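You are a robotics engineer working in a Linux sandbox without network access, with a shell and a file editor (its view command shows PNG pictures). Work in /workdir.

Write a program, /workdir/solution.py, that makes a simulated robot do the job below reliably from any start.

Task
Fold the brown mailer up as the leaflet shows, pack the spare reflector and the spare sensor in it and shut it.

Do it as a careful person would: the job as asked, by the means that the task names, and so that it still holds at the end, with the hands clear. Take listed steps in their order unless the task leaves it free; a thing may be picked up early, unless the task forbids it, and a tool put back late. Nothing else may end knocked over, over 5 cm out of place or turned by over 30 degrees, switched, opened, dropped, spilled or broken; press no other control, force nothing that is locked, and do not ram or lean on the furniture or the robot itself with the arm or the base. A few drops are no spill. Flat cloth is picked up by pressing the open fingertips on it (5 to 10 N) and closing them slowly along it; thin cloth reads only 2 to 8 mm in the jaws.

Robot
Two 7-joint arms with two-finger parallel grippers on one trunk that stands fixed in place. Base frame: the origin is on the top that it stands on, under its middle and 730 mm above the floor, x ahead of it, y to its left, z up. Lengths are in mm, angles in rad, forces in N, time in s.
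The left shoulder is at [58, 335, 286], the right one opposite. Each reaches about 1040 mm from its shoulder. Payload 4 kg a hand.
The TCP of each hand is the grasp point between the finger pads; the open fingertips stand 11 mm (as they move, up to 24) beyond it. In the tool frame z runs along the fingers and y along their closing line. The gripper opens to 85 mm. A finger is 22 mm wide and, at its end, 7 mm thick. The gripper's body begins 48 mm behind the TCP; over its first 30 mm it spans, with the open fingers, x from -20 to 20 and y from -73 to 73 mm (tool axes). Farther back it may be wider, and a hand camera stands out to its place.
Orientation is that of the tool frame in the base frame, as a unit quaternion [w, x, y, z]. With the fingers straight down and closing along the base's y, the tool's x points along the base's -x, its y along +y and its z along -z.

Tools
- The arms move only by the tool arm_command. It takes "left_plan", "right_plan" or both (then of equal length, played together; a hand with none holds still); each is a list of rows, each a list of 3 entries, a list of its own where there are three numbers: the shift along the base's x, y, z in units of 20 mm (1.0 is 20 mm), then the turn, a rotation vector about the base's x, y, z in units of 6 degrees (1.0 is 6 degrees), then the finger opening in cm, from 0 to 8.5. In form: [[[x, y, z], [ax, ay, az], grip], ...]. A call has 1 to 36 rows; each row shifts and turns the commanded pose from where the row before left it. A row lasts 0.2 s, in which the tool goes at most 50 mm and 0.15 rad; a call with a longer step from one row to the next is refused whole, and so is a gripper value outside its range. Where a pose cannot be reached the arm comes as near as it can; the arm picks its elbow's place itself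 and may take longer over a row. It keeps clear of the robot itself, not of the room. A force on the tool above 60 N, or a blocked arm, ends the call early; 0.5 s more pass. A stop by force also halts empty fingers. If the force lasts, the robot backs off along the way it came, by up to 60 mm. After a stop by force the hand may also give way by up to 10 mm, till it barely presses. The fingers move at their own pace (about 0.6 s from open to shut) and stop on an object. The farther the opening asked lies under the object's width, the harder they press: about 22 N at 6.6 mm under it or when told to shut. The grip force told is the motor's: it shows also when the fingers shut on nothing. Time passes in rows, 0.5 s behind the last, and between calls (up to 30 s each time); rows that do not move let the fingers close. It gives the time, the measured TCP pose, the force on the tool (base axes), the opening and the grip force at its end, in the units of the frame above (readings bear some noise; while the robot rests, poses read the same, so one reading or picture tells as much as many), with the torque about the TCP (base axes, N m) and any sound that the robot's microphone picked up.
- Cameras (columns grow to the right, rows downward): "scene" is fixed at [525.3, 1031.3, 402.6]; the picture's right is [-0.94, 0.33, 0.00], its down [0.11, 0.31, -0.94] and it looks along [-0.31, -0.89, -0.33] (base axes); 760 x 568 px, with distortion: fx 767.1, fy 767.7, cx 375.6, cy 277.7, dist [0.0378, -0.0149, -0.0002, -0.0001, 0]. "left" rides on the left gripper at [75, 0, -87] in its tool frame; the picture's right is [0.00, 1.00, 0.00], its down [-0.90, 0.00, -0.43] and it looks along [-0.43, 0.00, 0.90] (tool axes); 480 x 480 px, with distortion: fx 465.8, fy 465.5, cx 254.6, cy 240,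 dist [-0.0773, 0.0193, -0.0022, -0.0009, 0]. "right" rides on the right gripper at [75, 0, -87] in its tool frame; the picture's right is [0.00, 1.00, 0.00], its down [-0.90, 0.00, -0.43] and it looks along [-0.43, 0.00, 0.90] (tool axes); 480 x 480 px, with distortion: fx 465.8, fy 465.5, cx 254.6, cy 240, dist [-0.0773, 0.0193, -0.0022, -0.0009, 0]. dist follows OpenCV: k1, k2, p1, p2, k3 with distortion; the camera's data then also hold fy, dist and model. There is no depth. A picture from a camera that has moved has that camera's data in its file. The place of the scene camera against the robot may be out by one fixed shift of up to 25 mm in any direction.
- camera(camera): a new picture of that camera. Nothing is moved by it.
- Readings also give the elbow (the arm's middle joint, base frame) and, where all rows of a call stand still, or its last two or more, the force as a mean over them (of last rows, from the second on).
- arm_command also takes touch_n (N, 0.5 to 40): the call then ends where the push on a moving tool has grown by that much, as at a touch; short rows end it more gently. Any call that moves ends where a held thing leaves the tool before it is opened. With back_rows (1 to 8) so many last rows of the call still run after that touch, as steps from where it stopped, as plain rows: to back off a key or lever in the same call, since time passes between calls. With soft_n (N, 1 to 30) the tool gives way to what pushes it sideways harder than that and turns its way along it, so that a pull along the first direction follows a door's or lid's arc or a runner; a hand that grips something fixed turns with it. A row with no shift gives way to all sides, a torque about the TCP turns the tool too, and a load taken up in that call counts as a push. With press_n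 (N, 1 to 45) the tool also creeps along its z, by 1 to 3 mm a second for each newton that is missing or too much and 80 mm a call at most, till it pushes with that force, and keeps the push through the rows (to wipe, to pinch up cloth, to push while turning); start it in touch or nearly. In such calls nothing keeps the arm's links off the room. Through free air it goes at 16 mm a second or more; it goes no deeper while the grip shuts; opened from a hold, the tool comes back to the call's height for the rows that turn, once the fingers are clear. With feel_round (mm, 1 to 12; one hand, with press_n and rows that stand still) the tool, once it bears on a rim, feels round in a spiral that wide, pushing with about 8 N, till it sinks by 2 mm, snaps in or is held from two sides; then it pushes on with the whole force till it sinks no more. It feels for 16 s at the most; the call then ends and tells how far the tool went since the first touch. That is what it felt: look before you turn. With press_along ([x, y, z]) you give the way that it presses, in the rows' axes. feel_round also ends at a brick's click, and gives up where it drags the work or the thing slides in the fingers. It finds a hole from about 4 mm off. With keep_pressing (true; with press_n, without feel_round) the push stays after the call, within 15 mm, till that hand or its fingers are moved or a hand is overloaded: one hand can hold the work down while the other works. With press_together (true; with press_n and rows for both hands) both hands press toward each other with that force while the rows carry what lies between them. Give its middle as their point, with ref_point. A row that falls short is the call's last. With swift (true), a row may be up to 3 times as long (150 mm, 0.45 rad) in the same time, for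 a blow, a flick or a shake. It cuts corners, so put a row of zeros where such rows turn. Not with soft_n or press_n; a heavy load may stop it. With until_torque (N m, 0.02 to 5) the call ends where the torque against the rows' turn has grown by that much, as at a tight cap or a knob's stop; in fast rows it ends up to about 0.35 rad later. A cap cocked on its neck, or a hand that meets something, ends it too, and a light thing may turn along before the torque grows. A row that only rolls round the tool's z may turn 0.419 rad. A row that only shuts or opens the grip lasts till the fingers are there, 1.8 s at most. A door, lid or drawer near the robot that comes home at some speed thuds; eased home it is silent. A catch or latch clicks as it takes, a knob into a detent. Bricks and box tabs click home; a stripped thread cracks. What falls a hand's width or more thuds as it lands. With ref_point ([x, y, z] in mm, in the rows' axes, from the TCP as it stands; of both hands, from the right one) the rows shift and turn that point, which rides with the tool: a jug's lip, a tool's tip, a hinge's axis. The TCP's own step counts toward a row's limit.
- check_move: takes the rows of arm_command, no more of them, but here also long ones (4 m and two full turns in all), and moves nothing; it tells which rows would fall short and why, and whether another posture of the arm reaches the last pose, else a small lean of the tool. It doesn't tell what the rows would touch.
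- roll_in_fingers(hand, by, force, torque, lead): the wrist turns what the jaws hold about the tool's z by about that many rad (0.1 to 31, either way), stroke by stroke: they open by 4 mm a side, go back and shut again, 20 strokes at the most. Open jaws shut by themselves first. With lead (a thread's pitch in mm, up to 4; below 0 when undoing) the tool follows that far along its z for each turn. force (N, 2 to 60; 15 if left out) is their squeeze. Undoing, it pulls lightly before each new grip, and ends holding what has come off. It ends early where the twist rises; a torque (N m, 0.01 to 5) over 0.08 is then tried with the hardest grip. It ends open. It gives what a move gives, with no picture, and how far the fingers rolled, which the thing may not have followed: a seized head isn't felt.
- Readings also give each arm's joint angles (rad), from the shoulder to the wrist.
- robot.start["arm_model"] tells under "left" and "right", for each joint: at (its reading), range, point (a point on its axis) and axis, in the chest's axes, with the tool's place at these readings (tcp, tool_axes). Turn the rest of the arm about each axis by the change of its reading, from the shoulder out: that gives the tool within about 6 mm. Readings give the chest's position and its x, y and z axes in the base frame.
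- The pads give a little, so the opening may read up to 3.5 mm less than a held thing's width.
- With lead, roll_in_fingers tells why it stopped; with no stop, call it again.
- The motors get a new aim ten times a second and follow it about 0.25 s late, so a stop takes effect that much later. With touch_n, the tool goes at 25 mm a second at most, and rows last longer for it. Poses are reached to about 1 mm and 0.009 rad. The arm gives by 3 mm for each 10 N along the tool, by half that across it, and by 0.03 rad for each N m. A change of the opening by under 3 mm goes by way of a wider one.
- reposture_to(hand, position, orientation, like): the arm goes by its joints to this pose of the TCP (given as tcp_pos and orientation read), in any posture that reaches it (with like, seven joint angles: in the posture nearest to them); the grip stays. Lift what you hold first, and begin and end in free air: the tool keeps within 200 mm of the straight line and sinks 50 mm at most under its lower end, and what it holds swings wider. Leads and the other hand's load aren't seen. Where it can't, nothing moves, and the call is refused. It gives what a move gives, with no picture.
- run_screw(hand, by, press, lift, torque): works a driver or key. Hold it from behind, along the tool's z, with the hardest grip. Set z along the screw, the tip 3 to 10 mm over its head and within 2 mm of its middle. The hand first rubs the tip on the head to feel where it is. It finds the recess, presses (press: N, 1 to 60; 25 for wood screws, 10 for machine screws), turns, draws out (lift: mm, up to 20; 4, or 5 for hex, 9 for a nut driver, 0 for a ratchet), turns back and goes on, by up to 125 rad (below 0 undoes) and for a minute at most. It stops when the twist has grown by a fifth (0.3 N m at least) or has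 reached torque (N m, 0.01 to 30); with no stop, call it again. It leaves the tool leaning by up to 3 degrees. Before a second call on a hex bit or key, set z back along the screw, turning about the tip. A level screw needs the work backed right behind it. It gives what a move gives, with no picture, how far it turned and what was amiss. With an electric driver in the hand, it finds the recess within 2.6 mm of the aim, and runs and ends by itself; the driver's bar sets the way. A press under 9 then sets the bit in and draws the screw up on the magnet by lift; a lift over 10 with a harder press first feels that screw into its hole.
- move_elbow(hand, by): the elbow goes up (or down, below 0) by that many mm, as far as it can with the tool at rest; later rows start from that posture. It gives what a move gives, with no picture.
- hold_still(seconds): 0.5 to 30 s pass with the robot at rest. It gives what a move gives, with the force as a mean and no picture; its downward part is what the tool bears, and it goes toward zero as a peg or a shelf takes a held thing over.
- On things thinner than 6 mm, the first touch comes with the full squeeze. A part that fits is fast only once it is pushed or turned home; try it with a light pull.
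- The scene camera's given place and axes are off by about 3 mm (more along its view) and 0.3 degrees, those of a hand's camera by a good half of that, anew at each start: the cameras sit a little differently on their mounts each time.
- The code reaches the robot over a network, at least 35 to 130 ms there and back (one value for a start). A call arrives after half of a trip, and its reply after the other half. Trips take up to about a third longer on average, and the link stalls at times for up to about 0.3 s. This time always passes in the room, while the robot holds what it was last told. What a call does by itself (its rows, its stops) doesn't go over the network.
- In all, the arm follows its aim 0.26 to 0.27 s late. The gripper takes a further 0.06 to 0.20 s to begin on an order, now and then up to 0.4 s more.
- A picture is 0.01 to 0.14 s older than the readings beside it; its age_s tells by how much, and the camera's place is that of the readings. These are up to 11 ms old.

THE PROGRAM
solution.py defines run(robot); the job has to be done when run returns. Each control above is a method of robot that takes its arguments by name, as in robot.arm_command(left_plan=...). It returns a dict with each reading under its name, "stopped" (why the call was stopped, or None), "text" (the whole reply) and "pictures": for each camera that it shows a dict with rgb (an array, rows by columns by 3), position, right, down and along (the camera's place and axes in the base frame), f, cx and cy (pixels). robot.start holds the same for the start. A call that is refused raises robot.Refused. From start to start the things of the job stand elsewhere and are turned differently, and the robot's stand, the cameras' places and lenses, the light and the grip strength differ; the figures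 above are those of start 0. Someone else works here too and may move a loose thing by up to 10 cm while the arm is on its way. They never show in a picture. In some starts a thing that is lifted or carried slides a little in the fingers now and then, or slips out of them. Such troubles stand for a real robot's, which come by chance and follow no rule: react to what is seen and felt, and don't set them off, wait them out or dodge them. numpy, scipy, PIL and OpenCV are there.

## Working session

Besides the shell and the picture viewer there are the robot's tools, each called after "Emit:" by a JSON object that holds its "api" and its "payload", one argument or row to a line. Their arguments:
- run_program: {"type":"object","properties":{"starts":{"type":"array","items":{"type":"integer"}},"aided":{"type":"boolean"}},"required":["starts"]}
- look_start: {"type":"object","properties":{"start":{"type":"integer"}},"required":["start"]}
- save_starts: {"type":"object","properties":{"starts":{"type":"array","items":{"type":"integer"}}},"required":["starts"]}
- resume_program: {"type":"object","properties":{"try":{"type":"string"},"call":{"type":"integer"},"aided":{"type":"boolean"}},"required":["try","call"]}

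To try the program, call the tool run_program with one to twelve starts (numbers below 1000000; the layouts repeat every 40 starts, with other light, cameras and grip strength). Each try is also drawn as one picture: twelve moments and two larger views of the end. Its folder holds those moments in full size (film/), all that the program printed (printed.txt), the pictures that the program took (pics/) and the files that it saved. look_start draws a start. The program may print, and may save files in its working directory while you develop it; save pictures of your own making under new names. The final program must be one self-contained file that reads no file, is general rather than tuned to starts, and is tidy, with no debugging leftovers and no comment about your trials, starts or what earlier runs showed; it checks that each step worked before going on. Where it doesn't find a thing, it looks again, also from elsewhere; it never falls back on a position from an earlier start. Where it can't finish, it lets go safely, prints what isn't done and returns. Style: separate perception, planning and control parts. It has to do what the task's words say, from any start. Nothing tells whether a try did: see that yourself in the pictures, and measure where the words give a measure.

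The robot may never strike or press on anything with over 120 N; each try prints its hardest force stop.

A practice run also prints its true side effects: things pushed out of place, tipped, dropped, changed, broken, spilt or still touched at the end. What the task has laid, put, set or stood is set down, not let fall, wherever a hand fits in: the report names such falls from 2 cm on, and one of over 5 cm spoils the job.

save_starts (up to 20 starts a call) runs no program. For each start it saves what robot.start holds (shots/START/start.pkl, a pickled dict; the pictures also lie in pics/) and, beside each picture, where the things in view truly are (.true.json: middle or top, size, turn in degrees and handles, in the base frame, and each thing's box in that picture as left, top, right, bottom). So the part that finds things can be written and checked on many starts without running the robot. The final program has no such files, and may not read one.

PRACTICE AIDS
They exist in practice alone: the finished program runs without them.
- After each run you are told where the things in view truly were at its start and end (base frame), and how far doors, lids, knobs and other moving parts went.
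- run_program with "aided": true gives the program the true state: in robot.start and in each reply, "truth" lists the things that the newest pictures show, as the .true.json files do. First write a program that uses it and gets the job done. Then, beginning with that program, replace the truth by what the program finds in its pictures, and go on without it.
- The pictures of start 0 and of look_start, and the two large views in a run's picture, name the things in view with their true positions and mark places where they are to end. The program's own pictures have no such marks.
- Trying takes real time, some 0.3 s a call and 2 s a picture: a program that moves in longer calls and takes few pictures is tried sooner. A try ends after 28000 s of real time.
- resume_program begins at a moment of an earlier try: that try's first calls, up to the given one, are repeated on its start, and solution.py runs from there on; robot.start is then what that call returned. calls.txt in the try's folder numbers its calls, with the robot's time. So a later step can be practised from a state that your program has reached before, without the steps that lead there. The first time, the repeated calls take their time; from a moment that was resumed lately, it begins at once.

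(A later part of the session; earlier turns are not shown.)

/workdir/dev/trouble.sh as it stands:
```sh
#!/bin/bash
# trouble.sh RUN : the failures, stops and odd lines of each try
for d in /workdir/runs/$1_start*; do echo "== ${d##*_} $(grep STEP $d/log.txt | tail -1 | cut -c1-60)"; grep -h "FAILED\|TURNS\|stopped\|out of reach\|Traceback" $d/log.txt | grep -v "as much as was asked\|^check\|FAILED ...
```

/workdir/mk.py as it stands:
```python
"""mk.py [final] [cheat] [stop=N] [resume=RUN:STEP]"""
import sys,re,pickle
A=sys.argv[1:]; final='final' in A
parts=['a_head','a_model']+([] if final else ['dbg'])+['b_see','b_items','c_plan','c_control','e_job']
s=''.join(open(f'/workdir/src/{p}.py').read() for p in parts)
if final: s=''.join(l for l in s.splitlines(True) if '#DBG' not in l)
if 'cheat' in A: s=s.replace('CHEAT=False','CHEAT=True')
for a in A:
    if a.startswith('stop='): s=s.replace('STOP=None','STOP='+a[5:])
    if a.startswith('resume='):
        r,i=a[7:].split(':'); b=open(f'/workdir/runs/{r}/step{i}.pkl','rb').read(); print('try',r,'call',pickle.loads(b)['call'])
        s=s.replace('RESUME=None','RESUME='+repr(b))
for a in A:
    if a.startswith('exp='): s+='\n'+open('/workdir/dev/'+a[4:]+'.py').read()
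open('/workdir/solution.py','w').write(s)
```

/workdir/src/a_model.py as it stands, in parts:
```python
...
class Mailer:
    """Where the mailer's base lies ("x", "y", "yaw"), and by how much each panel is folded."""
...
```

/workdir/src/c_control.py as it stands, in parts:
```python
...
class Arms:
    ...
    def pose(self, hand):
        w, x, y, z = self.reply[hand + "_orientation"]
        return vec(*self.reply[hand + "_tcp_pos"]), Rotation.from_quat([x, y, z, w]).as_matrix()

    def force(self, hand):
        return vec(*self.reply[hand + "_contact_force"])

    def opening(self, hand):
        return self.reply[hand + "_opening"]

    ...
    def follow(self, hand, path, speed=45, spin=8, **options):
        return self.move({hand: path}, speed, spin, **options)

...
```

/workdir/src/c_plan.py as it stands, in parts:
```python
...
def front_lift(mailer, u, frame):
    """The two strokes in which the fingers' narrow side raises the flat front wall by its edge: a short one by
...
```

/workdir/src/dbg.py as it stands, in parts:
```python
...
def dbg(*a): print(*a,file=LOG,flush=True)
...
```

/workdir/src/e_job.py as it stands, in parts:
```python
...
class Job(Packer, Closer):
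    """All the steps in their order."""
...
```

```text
truly, at the start (base frame, mm): brown mailer middle [204.0, -77.0, 2.0], turned 92.0 degrees; spare reflector middle [26.0, 144.0, 9.0], turned 63.0 degrees; brown mailer inside top [200.0, -77.0, 3.0], turned 92.0 degrees; spare sensor middle [209.0, -450.0, 11.0], turned -130.0 degrees; brown mailer front wall middle [302.0, -73.0, 2.0], turned to 0.0 degrees (shut 90.0, open 0.0); brown mailer left front ear middle [306.0, -208.0, 2.0], turned to -0.0 degrees (shut 90.0, open 0.0); brown mailer right front ear middle [296.0, 62.0, 2.0], turned to -0.0 degrees (shut 90.0, open 0.0); brown mailer left outer wall middle [210.0, -217.0, 2.0], turned to 0.0 degrees (shut 90.0, open 0.0); brown mailer right outer wall middle [199.0, 63.0, 2.0], turned to 0.0 degrees (shut 90.0, open 0.0); brown mailer left wall top middle [211.0, -252.0, 2.0], turned to 0.0 degrees (shut 90.0, open 0.0); brown mailer left inner wall middle [212.0, -286.0, 2.0], turned to 0.0 degrees (shut 90.0, open 0.0); brown mailer right wall top middle [198.0, 98.0, 2.0], turned to 0.0 degrees (shut 90.0, open 0.0)
truly, at the end (base frame, mm): brown mailer middle [278.0, -1.0, 2.0], turned 90.0 degrees; spare reflector middle [293.0, -529.0, 9.0], turned 0.0 degrees; brown mailer inside top [274.0, -1.0, 3.0], turned 90.0 degrees; spare sensor middle [209.0, -450.0, 11.0], turned -130.0 degrees; brown mailer left front ear middle [365.0, -129.0, 31.0], turned to -38.8 degrees (shut 90.0, open 0.0); brown mailer right front ear middle [365.0, 128.0, 31.0], turned to -38.8 degrees (shut 90.0, open 0.0); brown mailer left outer wall middle [279.0, -141.0, 2.0], turned to 0.3 degrees (shut 90.0, open 0.0); brown mailer front wall middle [347.0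, -1.0, 33.0], turned to 86.8 degrees (shut 90.0, open 0.0); brown mailer right outer wall middle [278.0, 139.0, 2.0], turned to 0.5 degrees (shut 90.0, open 0.0); brown mailer left wall top middle [279.0, -176.0, 2.0], turned to -0.0 degrees (shut 90.0, open 0.0); brown mailer right wall top middle [278.0, 174.0, 2.0], turned to -0.0 degrees (shut 90.0, open 0.0); brown mailer right inner wall middle [278.0, 208.0, 2.0], turned to -0.0 degrees (shut 90.0, open 0.0); brown mailer left inner wall middle [279.0, -210.0, 2.0], turned to -0.0 degrees (shut 90.0, open 0.0); brown mailer left back ear middle [182.0, -136.0, 2.0], turned to 0.1 degrees (shut 90.0, open 0.0); brown mailer right back ear middle [182.0, 134.0, 2.0], turned to 0.2 degrees (shut 90.0, open 0.0); brown mailer back wall middle [180.0, -1.0, 2.0], turned to 0.0 degrees (shut 90.0, open 0.0)
truly, parts that move: brown mailer front wall turns from 90 (shut) to 0 (open) degrees: 0 at the start, 0 to 161.8 on the way, 86.8 at the end; brown mailer left front ear turns from 90 (shut) to 0 (open) degrees: -0 at the start, -78.8 to -0 on the way, -38.8 at the end; brown mailer right front ear turns from 90 (shut) to 0 (open) degrees: -0 at the start, -78.8 to -0 on the way, -38.8 at the end; brown mailer left outer wall turns from 90 (shut) to 0 (open) degrees: 0 at the start, 0 to 0.3 on the way, 0.3 at the end; brown mailer right outer wall turns from 90 (shut) to 0 (open) degrees: 0 at the start, 0 to 0.5 on the way, 0.5 at the end; brown mailer left wall top turns from 90 (shut) to 0 (open) degrees: 0 at the start, 0 to 0 on the way, -0 at the end; brown mailer left inner wall turns from 90 (shut) to 0 (open) degrees: 0 at the start, 0 to 0 on the way, -0 at the end; brown mailer right wall top turns from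 90 (shut) to 0 (open) degrees: 0 at the start, 0 to 0 on the way, -0 at the end
Done: the mailer is folded, packed and shut.

start 17: the program ran to its end; ended at 231 s after 87 calls; force stops 1, the hardest at 60 N; side effects: none; picture: runs/086_start17/film.png
truly, at the start (base frame, mm): brown mailer middle [240.0, 227.0, 2.0], turned 111.0 degrees; spare reflector middle [316.0, 578.0, 9.0], turned 54.0 degrees; brown mailer inside top [236.0, 226.0, 3.0], turned 111.0 degrees; spare sensor middle [75.0, -145.0, 11.0], turned 36.0 degrees; brown mailer left inner wall middle [316.0, 32.0, 2.0], turned to 0.0 degrees (shut 90.0, open 0.0); brown mailer left wall top middle [303.0, 64.0, 2.0], turned to 0.0 degrees (shut 90.0, open 0.0); brown mailer left outer wall middle [291.0, 96.0, 2.0], turned to 0.0 degrees (shut 90.0, open 0.0); brown mailer left front ear middle [379.0, 136.0, 2.0], turned to -0.0 degrees (shut 90.0, open 0.0); brown mailer left back ear middle [199.0, 66.0, 2.0], turned to 0.0 degrees (shut 90.0, open 0.0); rusty roller middle [185.0, 984.0, 28.0], turned 90.0 degrees; brown mailer front wall middle [331.0, 262.0, 2.0], turned to 0.0 degrees (shut 90.0, open 0.0); roller cradle middle [185.0, 1020.0, 10.0], turned 90.0 degrees; brown mailer left lid wing middle [101.0, 44.0, 2.0], turned to 0.0 degrees (shut 90.0, open 0.0); brown mailer back wall middle [149.0, 191.0, 2.0], turned to -0.0 degrees (shut 90.0, open 0.0); brown mailer lid middle [59.0, 157.0, 2.0], turned to -0.0 degrees (shut 90.0, open 0.0)
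truly, at the end (base frame, mm): brown mailer middle [280.0, 4.0, 2.0], turned 90.0 degrees; spare reflector middle [316.0, 578.0, 9.0], turned 54.0 degrees; brown mailer inside top [276.0, 4.0, 3.0], turned 90.0 degrees; spare sensor middle [271.0, -319.0, 11.0], turned 0.0 degrees; brown mailer right front ear middle [366.0, 133.0, 30.0], turned to -38.5 degrees (shut 90.0, open 0.0); brown mailer left front ear middle [368.0, -124.0, 30.0], turned to -38.5 degrees (shut 90.0, open 0.0); brown mailer right outer wall middle [279.0, 144.0, 2.0], turned to 0.3 degrees (shut 90.0, open 0.0); brown mailer left outer wall middle [281.0, -136.0, 2.0], turned to 0.4 degrees (shut 90.0, open 0.0); brown mailer right wall top middle [279.0, 179.0, 2.0], turned to -0.1 degrees (shut 90.0, open 0.0); brown mailer front wall middle [349.0, 4.0, 33.0], turned to 86.2 degrees (shut 90.0, open 0.0); brown mailer left wall top middle [281.0, -171.0, 2.0], turned to -0.0 degrees (shut 90.0, open 0.0); brown mailer left inner wall middle [281.0, -205.0, 2.0], turned to -0.0 degrees (shut 90.0, open 0.0); brown mailer right inner wall middle [279.0, 213.0, 2.0], turned to -0.1 degrees (shut 90.0, open 0.0); brown mailer left back ear middle [184.0, -132.0, 2.0], turned to 0.4 degrees (shut 90.0, open 0.0); brown mailer right back ear middle [182.0, 138.0, 2.0], turned to 0.1 degrees (shut 90.0, open 0.0); brown mailer back wall middle [182.0, 3.0, 2.0], turned to 0.1 degrees (shut 90.0, open 0.0)
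truly, parts that move: brown mailer left inner wall turns from 90 (shut) to 0 (open) degrees: 0 at the start, 0 to 0 on the way, -0 at the end; brown mailer left wall top turns from 90 (shut) to 0 (open) degrees: 0 at the start, 0 to 0 on the way, -0 at the end; brown mailer left outer wall turns from 90 (shut) to 0 (open) degrees: 0 at the start, 0 to 0.5 on the way, 0.4 at the end; brown mailer left front ear turns from 90 (shut) to 0 (open) degrees: -0 at the start, -78.8 to -0 on the way, -38.5 at the end; brown mailer left back ear turns from 90 (shut) to 0 (open) degrees: 0 at the start, 0 to 0.4 on the way, 0.4 at the end; brown mailer front wall turns from 90 (shut) to 0 (open) degrees: 0 at the start, 0 to 161.8 on the way, 86.2 at the end; brown mailer left lid wing turns from 90 (shut) to 0 (open) degrees: 0 at the start, 0 to 0.1 on the way, 0.1 at the end; brown mailer back wall turns from 90 (shut) to 0 (open) degrees: -0 at the start, -0 to 1.2 on the way, 0.1 at the end
fold front wall: the left hand was stopped (stopped in row 15 (right hand): the force on the tool passed its limit at 60 N (the readings are from after the stop); the commanded pose is now the measured one)
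Done: the mailer is folded, packed and shut.

start 156: the program ran to its end; ended at 182 s after 64 calls; force stops 0; side effects: none; picture: runs/086_start156/film.png
truly, at the start (base frame, mm): brown mailer middle [190.0, -77.0, 2.0], turned 55.0 degrees; spare reflector middle [262.0, 237.0, 9.0], turned 94.0 degrees; brown mailer inside top [187.0, -75.0, 3.0], turned 55.0 degrees; spare sensor middle [291.0, -421.0, 11.0], turned -122.0 degrees; brown mailer right front ear middle [346.0, -22.0, 2.0], turned to -0.0 degrees (shut 90.0, open 0.0); brown mailer right inner wall middle [309.0, 95.0, 2.0], turned to 0.0 degrees (shut 90.0, open 0.0); brown mailer right wall top middle [290.0, 66.0, 2.0], turned to 0.0 degrees (shut 90.0, open 0.0); brown mailer left front ear middle [193.0, -243.0, 2.0], turned to -0.0 degrees (shut 90.0, open 0.0); brown mailer right outer wall middle [270.0, 38.0, 2.0], turned to 0.0 degrees (shut 90.0, open 0.0); brown mailer front wall middle [270.0, -133.0, 2.0], turned to 0.0 degrees (shut 90.0, open 0.0)
truly, at the end (base frame, mm): brown mailer middle [278.0, -1.0, 2.0], turned 90.0 degrees; spare reflector middle [262.0, 319.0, 9.0], turned 180.0 degrees; brown mailer inside top [274.0, -1.0, 3.0], turned 90.0 degrees; spare sensor middle [291.0, -421.0, 11.0], turned -122.0 degrees; brown mailer right front ear middle [365.0, 127.0, 31.0], turned to -38.9 degrees (shut 90.0, open 0.0); brown mailer left front ear middle [365.0, -129.0, 31.0], turned to -38.9 degrees (shut 90.0, open 0.0); brown mailer right outer wall middle [278.0, 139.0, 2.0], turned to 0.2 degrees (shut 90.0, open 0.0); brown mailer right wall top middle [278.0, 174.0, 2.0], turned to -0.0 degrees (shut 90.0, open 0.0); brown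 mailer left outer wall middle [278.0, -141.0, 2.0], turned to 0.4 degrees (shut 90.0, open 0.0); brown mailer front wall middle [346.0, -1.0, 33.0], turned to 86.8 degrees (shut 90.0, open 0.0); brown mailer left wall top middle [278.0, -175.0, 2.0], turned to -0.0 degrees (shut 90.0, open 0.0); brown mailer right inner wall middle [279.0, 209.0, 2.0], turned to -0.0 degrees (shut 90.0, open 0.0); brown mailer left inner wall middle [278.0, -210.0, 2.0], turned to -0.0 degrees (shut 90.0, open 0.0); brown mailer right back ear middle [182.0, 134.0, 2.0], turned to 0.1 degrees (shut 90.0, open 0.0); brown mailer left back ear middle [181.0, -135.0, 2.0], turned to 0.1 degrees (shut 90.0, open 0.0); brown mailer back wall middle [180.0, 0.0, 2.0], turned to 0.0 degrees (shut 90.0, open 0.0)
truly, parts that move: brown mailer right front ear turns from 90 (shut) to 0 (open) degrees: -0 at the start, -78.8 to -0 on the way, -38.9 at the end; brown mailer right inner wall turns from 90 (shut) to 0 (open) degrees: 0 at the start, 0 to 0 on the way, -0 at the end; brown mailer right wall top turns from 90 (shut) to 0 (open) degrees: 0 at the start, 0 to 0 on the way, -0 at the end; brown mailer left front ear turns from 90 (shut) to 0 (open) degrees: -0 at the start, -78.8 to -0 on the way, -38.9 at the end; brown mailer right outer wall turns from 90 (shut) to 0 (open) degrees: 0 at the start, 0 to 0.2 on the way, 0.2 at the end; brown mailer front wall turns from 90 (shut) to 0 (open) degrees: 0 at the start, 0 to 161.9 on the way, 86.8 at the end; brown mailer right back ear turns from 90 (shut) to 0 (open) degrees: 0 at the start, 0 to 0.1 on the way, 0.1 at the end; brown mailer left outer wall turns from 90 (shut) to 0 (open) degrees: 0 at the start, 0 to 0.4 on the way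, 0.4 at the end
Done: the mailer is folded, packed and shut.

start 142: the program ran to its end; ended at 178 s after 69 calls; force stops 0; side effects: none; picture: runs/086_start142/film.png
truly, at the start (base frame, mm): brown mailer middle [184.0, -117.0, 2.0], turned 103.0 degrees; spare reflector middle [245.0, 187.0, 9.0], turned 39.0 degrees; spare sensor middle [-7.0, -519.0, 11.0], turned 66.0 degrees; brown mailer front wall middle [279.0, -96.0, 2.0], turned to 0.0 degrees (shut 90.0, open 0.0); brown mailer left front ear middle [308.0, -227.0, 2.0], turned to -0.0 degrees (shut 90.0, open 0.0); brown mailer left inner wall middle [231.0, -321.0, 2.0], turned to 0.0 degrees (shut 90.0, open 0.0); brown mailer right front ear middle [248.0, 36.0, 2.0], turned to -0.0 degrees (shut 90.0, open 0.0); brown mailer left wall top middle [223.0, -288.0, 2.0], turned to 0.0 degrees (shut 90.0, open 0.0); brown mailer left outer wall middle [215.0, -254.0, 2.0], turned to 0.0 degrees (shut 90.0, open 0.0); brown mailer right outer wall middle [153.0, 19.0, 2.0], turned to 0.0 degrees (shut 90.0, open 0.0); brown mailer right wall top middle [145.0, 53.0, 2.0], turned to 0.0 degrees (shut 90.0, open 0.0); brown mailer left back ear middle [120.0, -270.0, 2.0], turned to 0.0 degrees (shut 90.0, open 0.0)
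truly, at the end (base frame, mm): brown mailer middle [278.0, -1.0, 2.0], turned 90.0 degrees; spare reflector middle [264.0, 321.0, 9.0], turned 0.0 degrees; brown mailer inside top [274.0, -1.0, 3.0], turned 90.0 degrees; spare sensor middle [-7.0, -519.0, 11.0], turned 66.0 degrees; brown mailer right front ear middle [365.0, 127.0, 30.0], turned to -38.6 degrees (shut 90.0, open 0.0); brown mailer left front ear middle [365.0, -129.0, 30.0], turned to -38.6 degrees (shut 90.0, open 0.0); brown mailer left outer wall middle [278.0, -141.0, 2.0], turned to 0.1 degrees (shut 90.0, open 0.0); brown mailer right outer wall middle [278.0, 139.0, 2.0], turned to 0.2 degrees (shut 90.0, open 0.0); brown mailer left wall top middle [278.0, -176.0, 2.0], turned to -0.0 degrees (shut 90.0, open 0.0); brown mailer right wall top middle [278.0, 174.0, 2.0], turned to -0.0 degrees (shut 90.0, open 0.0); brown mailer front wall middle [346.0, -1.0, 33.0], turned to 86.1 degrees (shut 90.0, open 0.0); brown mailer left inner wall middle [278.0, -210.0, 2.0], turned to -0.0 degrees (shut 90.0, open 0.0); brown mailer right inner wall middle [278.0, 208.0, 2.0], turned to -0.0 degrees (shut 90.0, open 0.0); brown mailer left back ear middle [181.0, -136.0, 2.0], turned to 0.1 degrees (shut 90.0, open 0.0); brown mailer right back ear middle [181.0, 134.0, 2.0], turned to 0.1 degrees (shut 90.0, open 0.0); brown mailer back wall middle [180.0, -1.0, 2.0], turned to 0.0 degrees (shut 90.0, open 0.0)
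truly, parts that move: brown mailer front wall turns from 90 (shut) to 0 (open) degrees: 0 at the start, 0 to 161.8 on the way, 86.1 at the end; brown mailer left front ear turns from 90 (shut) to 0 (open) degrees: -0 at the start, -78.8 to -0 on the way, -38.6 at the end; brown mailer left inner wall turns from 90 (shut) to 0 (open) degrees: 0 at the start, 0 to 0 on the way, -0 at the end; brown mailer right front ear turns from 90 (shut) to 0 (open) degrees: -0 at the start, -78.8 to -0 on the way, -38.6 at the end; brown mailer left wall top turns from 90 (shut) to 0 (open) degrees: 0 at the start, 0 to 0 on the way, -0 at the end; brown mailer left outer wall turns from 90 (shut) to 0 (open) degrees: 0 at the start, 0 to 0.5 on the way, 0.1 at the end; brown mailer right outer wall turns from 90 (shut) to 0 (open) degrees: 0 at the start, 0 to 0.2 on the way, 0.2 at the end; brown mailer right wall top turns from 90 (shut) to 0 (open) degrees: 0 at the start, 0 to 0 on the way, -0 at the end
Done: the mailer is folded, packed and shut.
```

```bash
cd /workdir && dev/trouble.sh 086 230; for s in 152 17; do grep -B8 -A3 "passed its limit" runs/086_start$s/log.txt | cut -c1-200; echo; done; head -22 runs/086_start130/log.txt | cut -c1-240
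```

```text
== start130 STEP 4 the front wall call=32 clock=96
#3 views_from:1369 l 301,241,401 g85 r 55,-388,472 e-245,-148,72 g85 sw165 |  right hand out of reach, approached as far as the arm can: row 18 (row 18: joint 5, 6 at its end (1 is at the shoulder); short by 47.0 mm and 0.087 rad)
#4 go_home:1220 r 56,-387,471 e-18,-198,-1 g85 sw163 |  right hand out of reach, approached as far as the arm can: row 1 (row 1: joint 5, 6 at its end (1 is at the shoulder); short by 36.0 mm and 0.0 rad)
#5 views_from:1369 l 301,241,400 g85 r 55,-385,470 e-245,-145,70 g85 sw166 |  right hand out of reach, approached as far as the arm can: row 1 (row 1: joint 5, 6 at its end (1 is at the shoulder); short by 35.0 mm and 0.0 rad)
#6 go_home:1220 r 55,-384,469 e-16,-190,-1 g85 sw170 |  right hand out of reach, approached as far as the arm can: row 1 (row 1: joint 5, 6 at its end (1 is at the shoulder); short by 36.0 mm and 0.0 rad)
== start142 STEP 4 the front wall call=35 clock=88
== start143 STEP 4 the front wall call=60 clock=157
FAILED clear_away the fingers missed the sensor
== start152 STEP 4 the front wall call=36 clock=91
TURNS [15, -24, 71]
#50 fetch_blank:1630 l 388,-197,25 e18,-12,-26 g0 | x=249 y=-147 stopped in row 10 (right hand): the force on the tool passed its limit at 60 N (the readings are from after the stop); the commanded pose is now the measured one
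TURNS [8, 10, -20]
TURNS [14, -24, 72]
== start154 STEP 4 the front wall call=32 clock=88
== start156 STEP 4 the front wall call=30 clock=88
TURNS [-17, -22, 74]
== start163 STEP 4 the front wall call=55 clock=170
#77 pin:1319 l 336,-188,126 e8,-53,102 g85 |  left hand out of reach, approached as far as the arm can: row 3 (row 3: the arm would meet the other arm; short by 24.0 mm and 0.0 rad)
== start164 STEP 4 the front wall call=32 clock=84
== start169 STEP 4 the front wall call=51 clock=143
#46 turn_blank:1606 l 321,-233,250 e-80,-171,0 g85 sw132 r 436,-400,251 e-18,-42,1 g85 sw-93 |  left hand out of reach, approached as far as the arm can: row 14 (row 14: the arm would meet the other arm; short by 8.0 mm and 0.07 r
#73 pin:1319 l 326,-309,152 e-2,-34,128 g85 |  left hand out of reach, approached as far as the arm can: row 4 (row 4: the arm would meet the other arm; short by 15.0 mm and 0.07 rad)
#76 pin:1319 l 326,-308,151 e-3,-33,128 g85 |  left hand out of reach, approached as far as the arm can: row 1 (row 1: the arm would meet the other arm; short by 17.0 mm and 0.087 rad)
== start17 STEP 4 the front wall call=36 clock=90
#49 fetch_blank:1630 l 364,286,38 e19,8,-14 g0 sw-53 | x=235 stopped in row 15 (right hand): the force on the tool passed its limit at 60 N (the readings are from after the stop); the commanded pose is now the measured one
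== start26 STEP 4 the front wall call=47 clock=114
FAILED clear_away the reflector slipped out of the fingers
TURNS [-2, -7, 74]
== start90 STEP 4 the front wall call=32 clock=85
TURNS [15, -24, 71]
#43 fetch_blank:1625 r 238,-92,164 g85 | 
#44 fetch_blank:1625 l 406,-78,248 g85 | 
#45 pin:1319 r 238,-93,23 g85 | 
#46 pin:1320 r 238,-92,13 e0,0,10 F0,-5,27 g86 | 
#47 pin:1324 r 238,-92,13 e0,0,14 F-1,-6,37 g86 | 
SEEN#48 pin_and_check:1577 mis=0.016 250.7,-150.0,54.7 
#49 fetch_blank:1629 l 397,-203,26 e3,0,-3 g0 | 
#50 fetch_blank:1630 l 388,-197,25 e18,-12,-26 g0 | x=249 y=-147 stopped in row 10 (right hand): the force on the tool passed its limit at 60 N (the readings are from after the stop); the commanded po
FAILED fold_front_wall the left hand was stopped (stopped in row 10 (right hand): the force on the tool passed its limit at 60 N (the readings are from after the stop); the commanded pose is now the m
#51 hands_off:1347 l 388,-196,200 g0 | 
#52 hands_off:1347 r 238,-91,199 g85 sw-60 | 
TURNS [8, 10, -20]

check left right every row is in reach
handle 1 10 (0, 0, 0) -90 (10, 45, 3.0) (180, 0)
#43 fetch_blank:1625 l 264,396,250 g85 r 195,218,164 g85 sw97 | 
#44 pin:1319 r 195,218,21 g85 sw100 | 
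#45 pin:1320 r 195,218,13 e0,0,10 F-1,-6,18 g86 sw97 | 
#46 pin:1324 r 195,219,13 e0,0,20 F-2,-12,35 g86 sw96 | 
SEEN#47 pin_and_check:1577 mis=0.002 240.3,226.8,111.2 
#48 fetch_blank:1629 l 375,289,29 g0 sw-55 | 
#49 fetch_blank:1630 l 364,286,38 e19,8,-14 g0 sw-53 | x=235 stopped in row 15 (right hand): the force on the tool passed its limit at 60 N (the readings are from after the stop); the commanded pose i
FAILED fold_front_wall the left hand was stopped (stopped in row 15 (right hand): the force on the tool passed its limit at 60 N (the readings are from after the stop); the commanded pose is now the m
#50 hands_off:1347 l 364,284,200 g0 | 
#51 hands_off:1347 r 194,219,199 g85 sw92 | 
#52 attempt:1356 l 302,399,391 g85 r 347,71,389 g85 | 

STEP 0 finding the mailer and the spare parts call=0 clock=0
#1 draw_in:1240 r -31,-588,475 g85 sw197 | x=227 y=-67 yaw=85 
#2 go_home:1220 r -30,-588,475 g85 sw197 | 
#3 views_from:1369 l 301,241,401 g85 r 55,-388,472 e-245,-148,72 g85 sw165 |  right hand out of reach, approached as far as the arm can: row 18 (row 18: joint 5, 6 at its end (1 is at the shoulder); short by 47.0 mm and 0.087 rad)
#4 go_home:1220 r 56,-387,471 e-18,-198,-1 g85 sw163 |  right hand out of reach, approached as far as the arm can: row 1 (row 1: joint 5, 6 at its end (1 is at the shoulder); short by 36.0 mm and 0.0 rad)
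#5 views_from:1369 l 301,241,400 g85 r 55,-385,470 e-245,-145,70 g85 sw166 |  right hand out of reach, approached as far as the arm can: row 1 (row 1: joint 5, 6 at its end (1 is at the shoulder); short by 35.0 mm and 0.0 rad)
FAILED survey a hand did not get to its place (out of reach)
#6 go_home:1220 r 55,-384,469 e-16,-190,-1 g85 sw170 |  right hand out of reach, approached as far as the arm can: row 1 (row 1: joint 5, 6 at its end (1 is at the shoulder); short by 36.0 mm and 0.0 rad)
REPOSTURE right [ 359.8 -249.9  329.6] sw5 None
#8 views_from:1369 l 300,239,399 g85 r 301,-240,401 g85 EL27,-392,704 sw46 | 
#11 go_home:1220 r 301,-240,401 g85 EL27,-392,704 sw46 | 
REPOSTURE right [ 359.6 -250.4  330. ] sw6 None
#13 views_from:1369 l 380,149,400 g85 r 380,-149,401 g85 | 
#16 views_from:1369 l 299,239,400 g85 r 300,-240,400 g85 EL23,-391,704 | 
SEEN#18 survey:1383 mis=0.010 226.7,-67.6,84.8 
{'left': array([ 1.2,  2. , -0.5, -0.2,  0.1, -0. ]), 'right': array([ 0. ,  1.1,  1.7, -0.1,  0. ,  0.1])} {'left': array([1., 1., 1.]), 'right': array([1., 1., 1.])}
SITE inf {'flat': (280, 0), 'rising': (380, 0), 'wings': (280, 0), 'tuck': (280, 0), 'shut': (280, 0)}
ITEM#18 find:1411 reflector [ 85.3 165.7] 148 [0.86] err [ 3.3 -0.3] 0 z9.0 t0
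ITEM#18 find:1411 sensor [ 178.6 -417.8] 168 [0.55] err [1.3 9.6] 0 z11.0 t0
STEP 1 making room call=18 clock=57
#19 stand_by:1417 l 352,319,244 e2,-1,4 g85 | 
#20 go_home:1220 r 300,-240,400 g85 EL23,-391,704 | 
```

```bash
cd /workdir && cat src/dbg.py | head -70; cat > dev/x_pin.py <<'EOF'
def run(robot):
    job=Job(robot); a=job.arms; m=job.mailer=Mailer(dict(x=240.3,y=226.8,yaw=111.2))
    short, long = front_lift(m, 10, (0,0,0))
    a.aim['left']=short[0][:2]; a.grip['left']=0
    for p,q in zip(short,short[1:]):
        n=int(max(1,np.ceil(np.linalg.norm(q[0]-p[0])/4)))
        for k in range(1,n+1):
            a.follow('left',[(p[0]+k/n*(q[0]-p[0]),q[1],0)],4.1)
            dbg('   pin',a.pose('right')[0],a.force('right'),a.reply['right_wrist_torque'],a.opening('right'))
EOF
python3 mk.py exp=x_pin
```

```text
import sys, pickle, json, time
np.set_printoptions(precision=1, suppress=True, linewidth=200)
LOG=open('log.txt','w'); TRUTH={}; SEEN=[]; DBG_FIT=[]; NCALL=[-1]; NSHOT=[0]; CHEAT=False; RESUME=None; STOP=None
TN={'front':'front wall','back':'back wall','lid':'lid','tuck':'tuck flap'}; SHORT={'front':'F','back':'B','lid':'Lid','tuck':'T'}
for _s,_n in((1,'right'),(-1,'left')):
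    for _a,_b,_c in(('front ear','front ear','fe'),('back ear','back ear','be'),('outer','outer wall','O'),('top','wall top','T'),('inner','inner wall','I'),('wing','lid wing','W')): TN[_a,_s]=_n+' '+_b; SHORT[_a,_s]=_n[0]+_c
def dbg(*a): print(*a,file=LOG,flush=True)
def dbg_caller():
    f=sys._getframe(1)
    while f.f_code.co_name in('move','follow','both','travel','_travel','turns','go','feel','picture','view','glance','look','dbg_move','dbg_note','dbg_seen','dbg_track','dbg_item','<dictcomp>','<listcomp>','<lambda>'): f=f.f_back
    return f"{f.f_code.co_name}:{f.f_lineno}"
LASTR={}
def dbg_note(r,camera=None):
    NCALL[0]+=1; LASTR.update({k:v for k,v in r.items() if k.endswith('_opening')})
    SEEN[:]=[t['name'] for t in r.get('truth',[])]
    for t in r.get('truth',[]): TRUTH[t['name']]=t
    if camera:
        NSHOT[0]+=1
        with open('shots.jsonl','a') as f: print(json.dumps(dict(camera=camera,at=dbg_caller(),truth=TRUTH,seen=SEEN,call=NCALL[0],opening=LASTR[camera+'_opening'])),file=f)
def dbg_true():
    t=TRUTH['brown mailer']; v=dict(x=t['centre'][0],y=t['centre'][1],yaw=t['yaw'])
    v.update({k:TRUTH['brown mailer '+n]['now'] for k,n in TN.items() if 'brown mailer '+n in TRUTH}); return v
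LAST={}
def dbg_state():
    if 'brown mailer' not in TRUTH: return ''
    t=TRUTH['brown mailer']; v=dbg_true(); o=''
    for k in v:
        if abs(v[k]-LAST.get(k,0))>1.5: o+=f" {SHORT.get(k,k)}={v[k]:.0f}"; LAST[k]=v[k]
    return o+(f" tilt{t['tilt']}" if t['tilt'] else '')
def dbg_move(s,filled):
    f=lambda v:','.join(f'{x:.0f}' for x in v); o=f"#{NCALL[0]} {dbg_caller()}"
    for h in filled:
        p,R=s.pose(h); j=s.reply[h+'_joint angles'][6]; e=p-filled[h][-1][0]; F=s.force(h)
        o+=f" {h[0]} {f(p)}"+(f" e{f(e)}" if abs(e).max()>2.5 else '')+(f" F{f(F)}" if abs(F).max()>2 else '')+f" g{s.opening(h):.0f}"+(f" j7={j}" if abs(j)>2.95 else '')+(f" EL{f(s.reply[h+'_elbow'])}" if abs(s.reply[h+'_elbow'][1])>370 else '')+(f" sw{s.swing(h):.0f}" if abs(s.swing(h))>45 else '')
    dbg(o.replace('-0,','0,').replace('-0 ','0 '),'|'+dbg_state(),s.reply['stopped'] or '',*[l[:200] for l in s.reply['text'].split('\n') if 'reach' in l or 'heard' in l])
def dbg_track(mailer,doubts,shift,n,eyes):
    with open('tracks.pkl','ab') as f: pickle.dump(dict(values=mailer.values,doubts=doubts,shift=shift,shots=list(range(NSHOT[0]-n,NSHOT[0])),mounts=eyes.mounts,gains=eyes.gains,at=dbg_caller()),f)
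def dbg_seen(m,mis,doubts):
    o=f"SEEN#{NCALL[0]} {dbg_caller()} mis={mis:.3f} {m['x']:.1f},{m['y']:.1f},{m['yaw']:.1f} "+' '.join(f"{SHORT[k]}={m[k]:.0f}" for k in doubts or ())
    if 'brown mailer' in TRUTH:
        v=dbg_true(); bad={k:v[k] for k in v if abs(wrap(v[k]-m[k]))>(1.6 if k in ('x','y','yaw') else 6)}
        if bad: o+=' OFF '+' '.join(f"{SHORT.get(k,k)}:{m[k]:.0f}/{v[k]:.0f}" for k in bad)
        if CHEAT: m=m.changed({k:x for k,x in bad.items() if abs(wrap(x-m[k]))>(2.5 if k in ('x','y','yaw') else 8)})
    dbg(o); return m
def dbg_item(it,*scores):
    o=f"ITEM#{NCALL[0]} {dbg_caller()} {it.name} {it.centre[:2]} {it.yaw:.0f} {[round(float(x),2) for x in scores]}"
    t=TRUTH.get('spare '+it.name)
    if t: o+=f" err {it.centre[:2]-vec(*t['centre'][:2])+(6.5*heading(t['yaw'])[:2] if it.name=='sensor' else 0)} {wrap(2*(it.yaw-t['yaw']))/2:.0f} z{t['centre'][2]} t{t['tilt']}"
    dbg(o)
def dbg_step(job,i,what):
    if RESUME:
        S=pickle.loads(RESUME)
        if i==0:
            job.mailer=Mailer(S['mailer']); job.items={n:Item(n,*x) for n,x in S['items'].items()}; job.site=Site(np.unpackbits(S['bench'],count=BENCH.points[...,0].size).reshape(BENCH.points.shape[:2])>0,S['walled']); job.arms.homes = {HAND[side]: vec(360, job.site.flank(side, 250), 330) for side in SIDES}
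            job.eyes.mounts,job.eyes.gains=S['eyes']; job.arms.aim,job.arms.grip=S['arms']; NCALL[0]=S['call']
        if i<S['step']: return True
    if STOP and i>=STOP: return True
    dbg(f"STEP {i} {what} call={NCALL[0]} clock={job.arms.reply.get('clock',0):.0f}")
    if job.mailer: pickle.dump(dict(step=i,call=NCALL[0],mailer=job.mailer.values,walled=job.site.lead<0,items={n:(t.centre,t.yaw) for n,t in job.items.items()},bench=np.packbits(job.site.bench),eyes=(job.eyes.mounts,job.eyes.gains),arms=(job.arms.aim,job.arms.grip)),open(f'step{i}.pkl','wb'))
```

Emit:
{"api": "resume_program", "payload": {
  "try": "086_start17",
  "call": 48,
  "aided": true
}}

```text
start 17: the program ran to its end; ended at 128 s after 17 calls; force stops 0; side effects: mailer is still touched; picture: runs/087_start17/film.png
truly, at the start (base frame, mm): brown mailer middle [240.0, 227.0, 2.0], turned 111.0 degrees; spare reflector middle [316.0, 578.0, 9.0], turned 54.0 degrees; brown mailer inside top [236.0, 226.0, 3.0], turned 111.0 degrees; spare sensor middle [75.0, -145.0, 11.0], turned 36.0 degrees; brown mailer left inner wall middle [316.0, 32.0, 2.0], turned to 0.0 degrees (shut 90.0, open 0.0); brown mailer left wall top middle [303.0, 64.0, 2.0], turned to 0.0 degrees (shut 90.0, open 0.0); brown mailer left outer wall middle [291.0, 96.0, 2.0], turned to 0.0 degrees (shut 90.0, open 0.0); brown mailer left front ear middle [379.0, 136.0, 2.0], turned to -0.0 degrees (shut 90.0, open 0.0); brown mailer left back ear middle [199.0, 66.0, 2.0], turned to 0.0 degrees (shut 90.0, open 0.0); rusty roller middle [185.0, 984.0, 28.0], turned 90.0 degrees; brown mailer front wall middle [331.0, 262.0, 2.0], turned to 0.0 degrees (shut 90.0, open 0.0); roller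 cradle middle [185.0, 1020.0, 10.0], turned 90.0 degrees; brown mailer left lid wing middle [101.0, 44.0, 2.0], turned to 0.0 degrees (shut 90.0, open 0.0); brown mailer back wall middle [149.0, 191.0, 2.0], turned to -0.0 degrees (shut 90.0, open 0.0); brown mailer lid middle [59.0, 157.0, 2.0], turned to -0.0 degrees (shut 90.0, open 0.0)
truly, at the end (base frame, mm): brown mailer middle [240.0, 228.0, 2.0], turned 111.0 degrees; spare reflector middle [316.0, 578.0, 9.0], turned 54.0 degrees; brown mailer inside top [236.0, 227.0, 3.0], turned 111.0 degrees; spare sensor middle [270.0, -319.0, 11.0], turned 0.0 degrees; brown mailer front wall middle [331.0, 263.0, 4.0], turned to 4.6 degrees (shut 90.0, open 0.0); brown mailer back wall middle [148.0, 192.0, 2.0], turned to 0.0 degrees (shut 90.0, open 0.0); brown mailer right back ear middle [101.0, 319.0, 2.0], turned to 0.0 degrees (shut 90.0, open 0.0); brown mailer right front ear middle [281.0, 389.0, 4.0], turned to -0.0 degrees (shut 90.0, open 0.0); brown mailer right outer wall middle [189.0, 358.0, 2.0], turned to 0.0 degrees (shut 90.0, open 0.0); brown mailer lid middle [58.0, 157.0, 2.0], turned to -0.0 degrees (shut 90.0, open 0.0); brown mailer left front ear middle [379.0, 137.0, 4.0], turned to 0.0 degrees (shut 90.0, open 0.0); brown mailer left back ear middle [198.0, 67.0, 2.0], turned to 0.0 degrees (shut 90.0, open 0.0); brown mailer left outer wall middle [291.0, 98.0, 2.0], turned to 0.0 degrees (shut 90.0, open 0.0); brown mailer right wall top middle [176.0, 391.0, 2.0], turned to -0.0 degrees (shut 90.0, open 0.0); brown mailer right lid wing middle [13.0, 269.0, 2.0], turned to 0.0 degrees (shut 90.0, open 0.0); brown mailer left wall top middle [303.0, 65.0, 2.0], turned to -0.0 degrees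 (shut 90.0, open 0.0)
truly, parts that move: brown mailer left inner wall turns from 90 (shut) to 0 (open) degrees: 0 at the start, 0 to 0 on the way, 0 at the end; brown mailer left wall top turns from 90 (shut) to 0 (open) degrees: 0 at the start, 0 to 0 on the way, -0 at the end; brown mailer left outer wall turns from 90 (shut) to 0 (open) degrees: 0 at the start, 0 to 0 on the way, 0 at the end; brown mailer left front ear turns from 90 (shut) to 0 (open) degrees: -0 at the start, -0 to -0 on the way, 0 at the end; brown mailer left back ear turns from 90 (shut) to 0 (open) degrees: 0 at the start, 0 to 0 on the way, 0 at the end; brown mailer front wall turns from 90 (shut) to 0 (open) degrees: 0 at the start, 0 to 22.6 on the way, 4.6 at the end; brown mailer left lid wing turns from 90 (shut) to 0 (open) degrees: 0 at the start, 0 to 0 on the way, 0 at the end; brown mailer back wall turns from 90 (shut) to 0 (open) degrees: -0 at the start, -0 to -0 on the way, 0 at the end
```

```bash
cd /workdir && cut -c1-200 runs/087_start17/log.txt; grep -h -A4 "pin_and_check" runs/086_start*/log.txt | grep -v SEEN | grep "e[0-9-]*,[0-9-]*,[0-9-]* F" | cut -c1-130 | head -30
```

```text
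#1 run:1962 l 375,289,25 g0 sw-47 | x=240 y=227 yaw=111 
   pin [194.9 219.4  12.7] [-2.8 -9.6 34.6] [-0.49, -0.09, -0.01] 86.1
#2 run:1962 l 376,289,24 e1,0,3 F-1,0,7 g0 sw-47 | 
   pin [194.9 219.4  12.7] [-2.3 -9.7 34.2] [-0.49, -0.12, -0.02] 86.1
#3 run:1962 l 376,289,24 e1,0,3 F-1,-1,7 g0 sw-47 | 
   pin [194.9 219.5  12.7] [ -2.  -10.8  33.6] [-0.49, -0.1, 0.0] 86.1
#4 run:1962 l 375,289,24 e4,1,3 F3,2,7 g0 | 
   pin [194.9 219.5  12.7] [ -2.9 -10.8  33.2] [-0.5, -0.09, 0.0] 86.1
#5 run:1962 l 372,288,24 e4,1,3 F3,1,6 g0 | 
   pin [194.9 219.5  12.7] [ -2.2 -10.3  34.1] [-0.54, -0.11, 0.02] 86.1
#6 run:1962 l 369,287,24 e4,1,3 F4,1,7 g0 | 
   pin [195.  219.6  12.7] [-1.4 -8.7 34.1] [-0.47, -0.09, -0.01] 86.1
#7 run:1962 l 368,286,24 e6,2,3 F6,3,6 g0 | 
   pin [195.  219.6  12.7] [-2.8 -9.7 34.3] [-0.5, -0.11, 0.04] 86.1
#8 run:1962 l 368,286,24 e9,3,3 F10,5,5 g0 | 
   pin [195.  219.6  12.7] [ -1.8 -10.   34.5] [-0.49, -0.11, 0.03] 86.1
#9 run:1962 l 367,286,26 e10,3,1 F12,4,-2 g0 | 
   pin [194.9 219.6  12.7] [-2.6 -9.4 34.7] [-0.53, -0.11, 0.0] 86.1
#10 run:1962 l 367,286,30 e11,4,1 F13,6,-1 g0 | F=5 
   pin [194.9 219.7  12.7] [-2.1 -9.3 34.7] [-0.45, -0.07, -0.02] 86.1
#11 run:1962 l 366,286,34 e12,4,2 F14,5,-2 g0 | F=9 
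   pin [194.8 219.7  12.7] [-3.  -9.6 34.9] [-0.49, -0.08, -0.01] 86.1
#12 run:1962 l 366,286,37 e12,4,1 F14,6,0 g0 | F=12 
   pin [194.7 219.8  12.7] [-2.4 -9.7 33.4] [-0.51, -0.07, 0.01] 86.1
#13 run:1962 l 365,286,41 e13,5,1 F16,8,-1 g0 sw-47 | F=15 
   pin [194.6 219.8  12.7] [ -2.2 -10.3  34.9] [-0.54, -0.1, 0.03] 86.1
#14 run:1962 l 363,285,45 e13,5,2 F15,8,1 g0 sw-49 | F=19 
   pin [194.5 219.8  12.7] [-2.8 -9.3 34.3] [-0.53, -0.14, 0.02] 86.1
#15 run:1962 l 362,284,49 e13,5,3 F16,9,2 g0 sw-47 | F=23 
   pin [194.4 219.8  12.7] [ -2.  -10.2  34.3] [-0.53, -0.08, 0.01] 86.1
#16 run:1962 l 348,279,49 g0 sw-49 | F=5 
   pin [194.5 220.2  12.9] [-3.  -8.4 34.5] [-0.54, -0.11, 0.0] 86.1
#17 run:1962 l 347,279,52 g0 sw-50 | 
   pin [194.5 220.2  12.9] [-2.5 -8.5 33.6] [-0.53, -0.14, 0.02] 86.1
#45 fetch_blank:1630 l 358,-39,57 e12,-1,5 F18,2,6 g0 sw-52 | F=34 
#46 fetch_blank:1631 l 318,-36,69 e3,-1,0 F4,-1,1 g0 sw-47 | F=81 
#48 fetch_blank:1630 r 319,-129,54 e12,1,3 F16,0,2 g0 sw-60 | x=182 y=-120 F=29 
#49 fetch_blank:1631 r 281,-137,69 e4,0,0 F5,1,2 g0 sw-57 | F=77 
#73 fetch_blank:1630 l 328,56,55 e10,-4,3 F13,-6,2 g0 | x=196 y=92 F=29 
#74 fetch_blank:1631 l 295,74,69 e4,-3,1 F4,-1,2 g0 | F=76 
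#70 fetch_blank:1630 l 377,-187,58 e11,-5,6 F14,-10,5 g0 | y=-145 F=34 
#47 fetch_blank:1630 r 336,-111,55 e12,1,3 F18,-3,4 g0 sw45 | x=202 F=29 
#44 fetch_blank:1630 l 320,-116,57 e10,-5,6 F13,-8,4 g0 | y=-75 F=32 
#41 raise_edge:1559 l 340,208,24 e3,4,3 F3,11,8 g0 | 
#42 raise_edge:1560 l 332,192,66 e3,4,3 F3,11,9 g0 sw-52 | lbe=43 
#68 fetch_blank:1630 r 480,-100,58 e13,1,6 F17,2,6 g0 sw-107 | F=32 
#45 fetch_blank:1630 l 330,82,54 e9,-4,3 F14,-6,2 g0 sw-53 | x=199 y=128 F=29 
#33 raise_edge:1559 l 230,50,24 e0,6,3 F1,11,11 g0 sw-59 | 
#34 raise_edge:1560 l 230,32,64 e0,7,1 F0,17,13 g0 sw-74 | lbe=42 
#64 fetch_blank:1630 r 482,-241,55 e12,1,4 F15,2,3 g0 | x=345 y=-223 F=30 
#67 fetch_blank:1630 l 354,286,56 e13,5,5 F17,13,6 g0 sw-63 | F=31 
#61 fetch_blank:1630 l 345,-123,59 e10,-5,7 F16,-6,6 g0 | F=34 
#62 fetch_blank:1631 l 306,-108,70 e1,-3,2 F4,0,2 g0 | F=82 
#45 fetch_blank:1630 l 358,-37,56 e10,0,4 F13,0,3 g0 sw-56 | x=225 F=33 
#46 fetch_blank:1631 l 320,-35,71 e3,0,3 F3,-1,1 g0 sw-52 | F=78 
```

```bash
cd /workdir; grep -rl "keep_pressing" keep dev runs/*/solution.py | head; sed -n '/STEP 4/,$p' runs/086_start169/log.txt | cut -c1-250 | tail -32
```

```text
#63 fetch_blank:1629 r 500,-236,29 g0 | 
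#64 fetch_blank:1630 r 482,-241,55 e12,1,4 F15,2,3 g0 | x=345 y=-223 F=30 
#65 fetch_blank:1631 r 440,-246,70 F4,-2,1 g0 | F=80 
#66 ease_back:1567 r 493,-238,28 g0 | F=38 
#67 fetch_blank:1633 r 456,-356,249 g85 | 
SEEN#68 fetch_blank:1633 mis=0.009 345.4,-223.1,99.1 F=37
#69 fetch_blank:1636 r 462,-244,80 g60 sw47 | 
#70 fetch_blank:1637 r 438,-248,60 g3 | F=70 
#71 fetch_blank:1639 l 306,-269,34 g85 | 
#72 carry:1585 r 467,-330,60 g3 l 331,-324,34 g85 | x=379 y=-289 yaw=90 
#73 pin:1319 l 326,-309,152 e-2,-34,128 g85 |  left hand out of reach, approached as far as the arm can: row 4 (row 4: the arm would meet the other arm; short by 15.0 mm and 0.07 rad)
ELBOW left sw-15
ELBOW right sw36
#76 pin:1319 l 326,-308,151 e-3,-33,128 g85 |  left hand out of reach, approached as far as the arm can: row 1 (row 1: the arm would meet the other arm; short by 17.0 mm and 0.087 rad)
#77 go_home:1220 l 299,-239,329 e1,3,-1 g85 sw-51 | 
REPOSTURE left [359.7 110.2 329.9] sw-105 None
#79 pin:1319 l 328,-271,23 e0,4,-1 g85 sw-58 | 
#80 pin:1320 l 329,-275,15 e1,0,10 F-2,6,14 g86 sw-58 | 
#81 pin:1324 l 329,-276,14 e1,-1,19 F-5,11,28 g86 sw-56 | 
#82 fold_front_wall:1651 r 488,-329,95 g60 | F=38 
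#83 go_home:1220 r 489,-328,328 g60 | 
REPOSTURE right [ 359.8 -540.2  329.8] sw-8 None
#85 fold_front_wall:1652 r 465,-439,250 g85 | y=-291 
SEEN#86 fold_front_wall:1652 mis=0.009 380.4,-290.8,89.6 F=38
#87 fold_front_wall:1655 r 525,-324,36 g0 | 
#88 fold_front_wall:1656 r 422,-330,62 e5,-2,1 F6,1,0 g0 EL335,-384,597 | F=134 tilt1 
#89 fold_front_wall:1659 r 410,-330,40 e6,-2,13 F4,0,28 g0 EL347,-384,592 | F=162 rfe=-79 lfe=-79 
#90 fold_front_wall:1661 r 497,-329,95 g0 EL355,-377,576 | F=85 rfe=-38 lfe=-38 
#91 go_home:1220 r 498,-328,329 g0 EL290,-370,634 | 
REPOSTURE right [ 359.8 -539.9  330.2] sw-7 None
#93 fold_front_wall:1662 l 450,-124,251 g85 sw-56 r 465,-442,248 g85 | 
SEEN#95 fold_front_wall:1662 mis=0.007 379.3,-291.4,89.5 F=81 rfe=-36 lfe=-36
```

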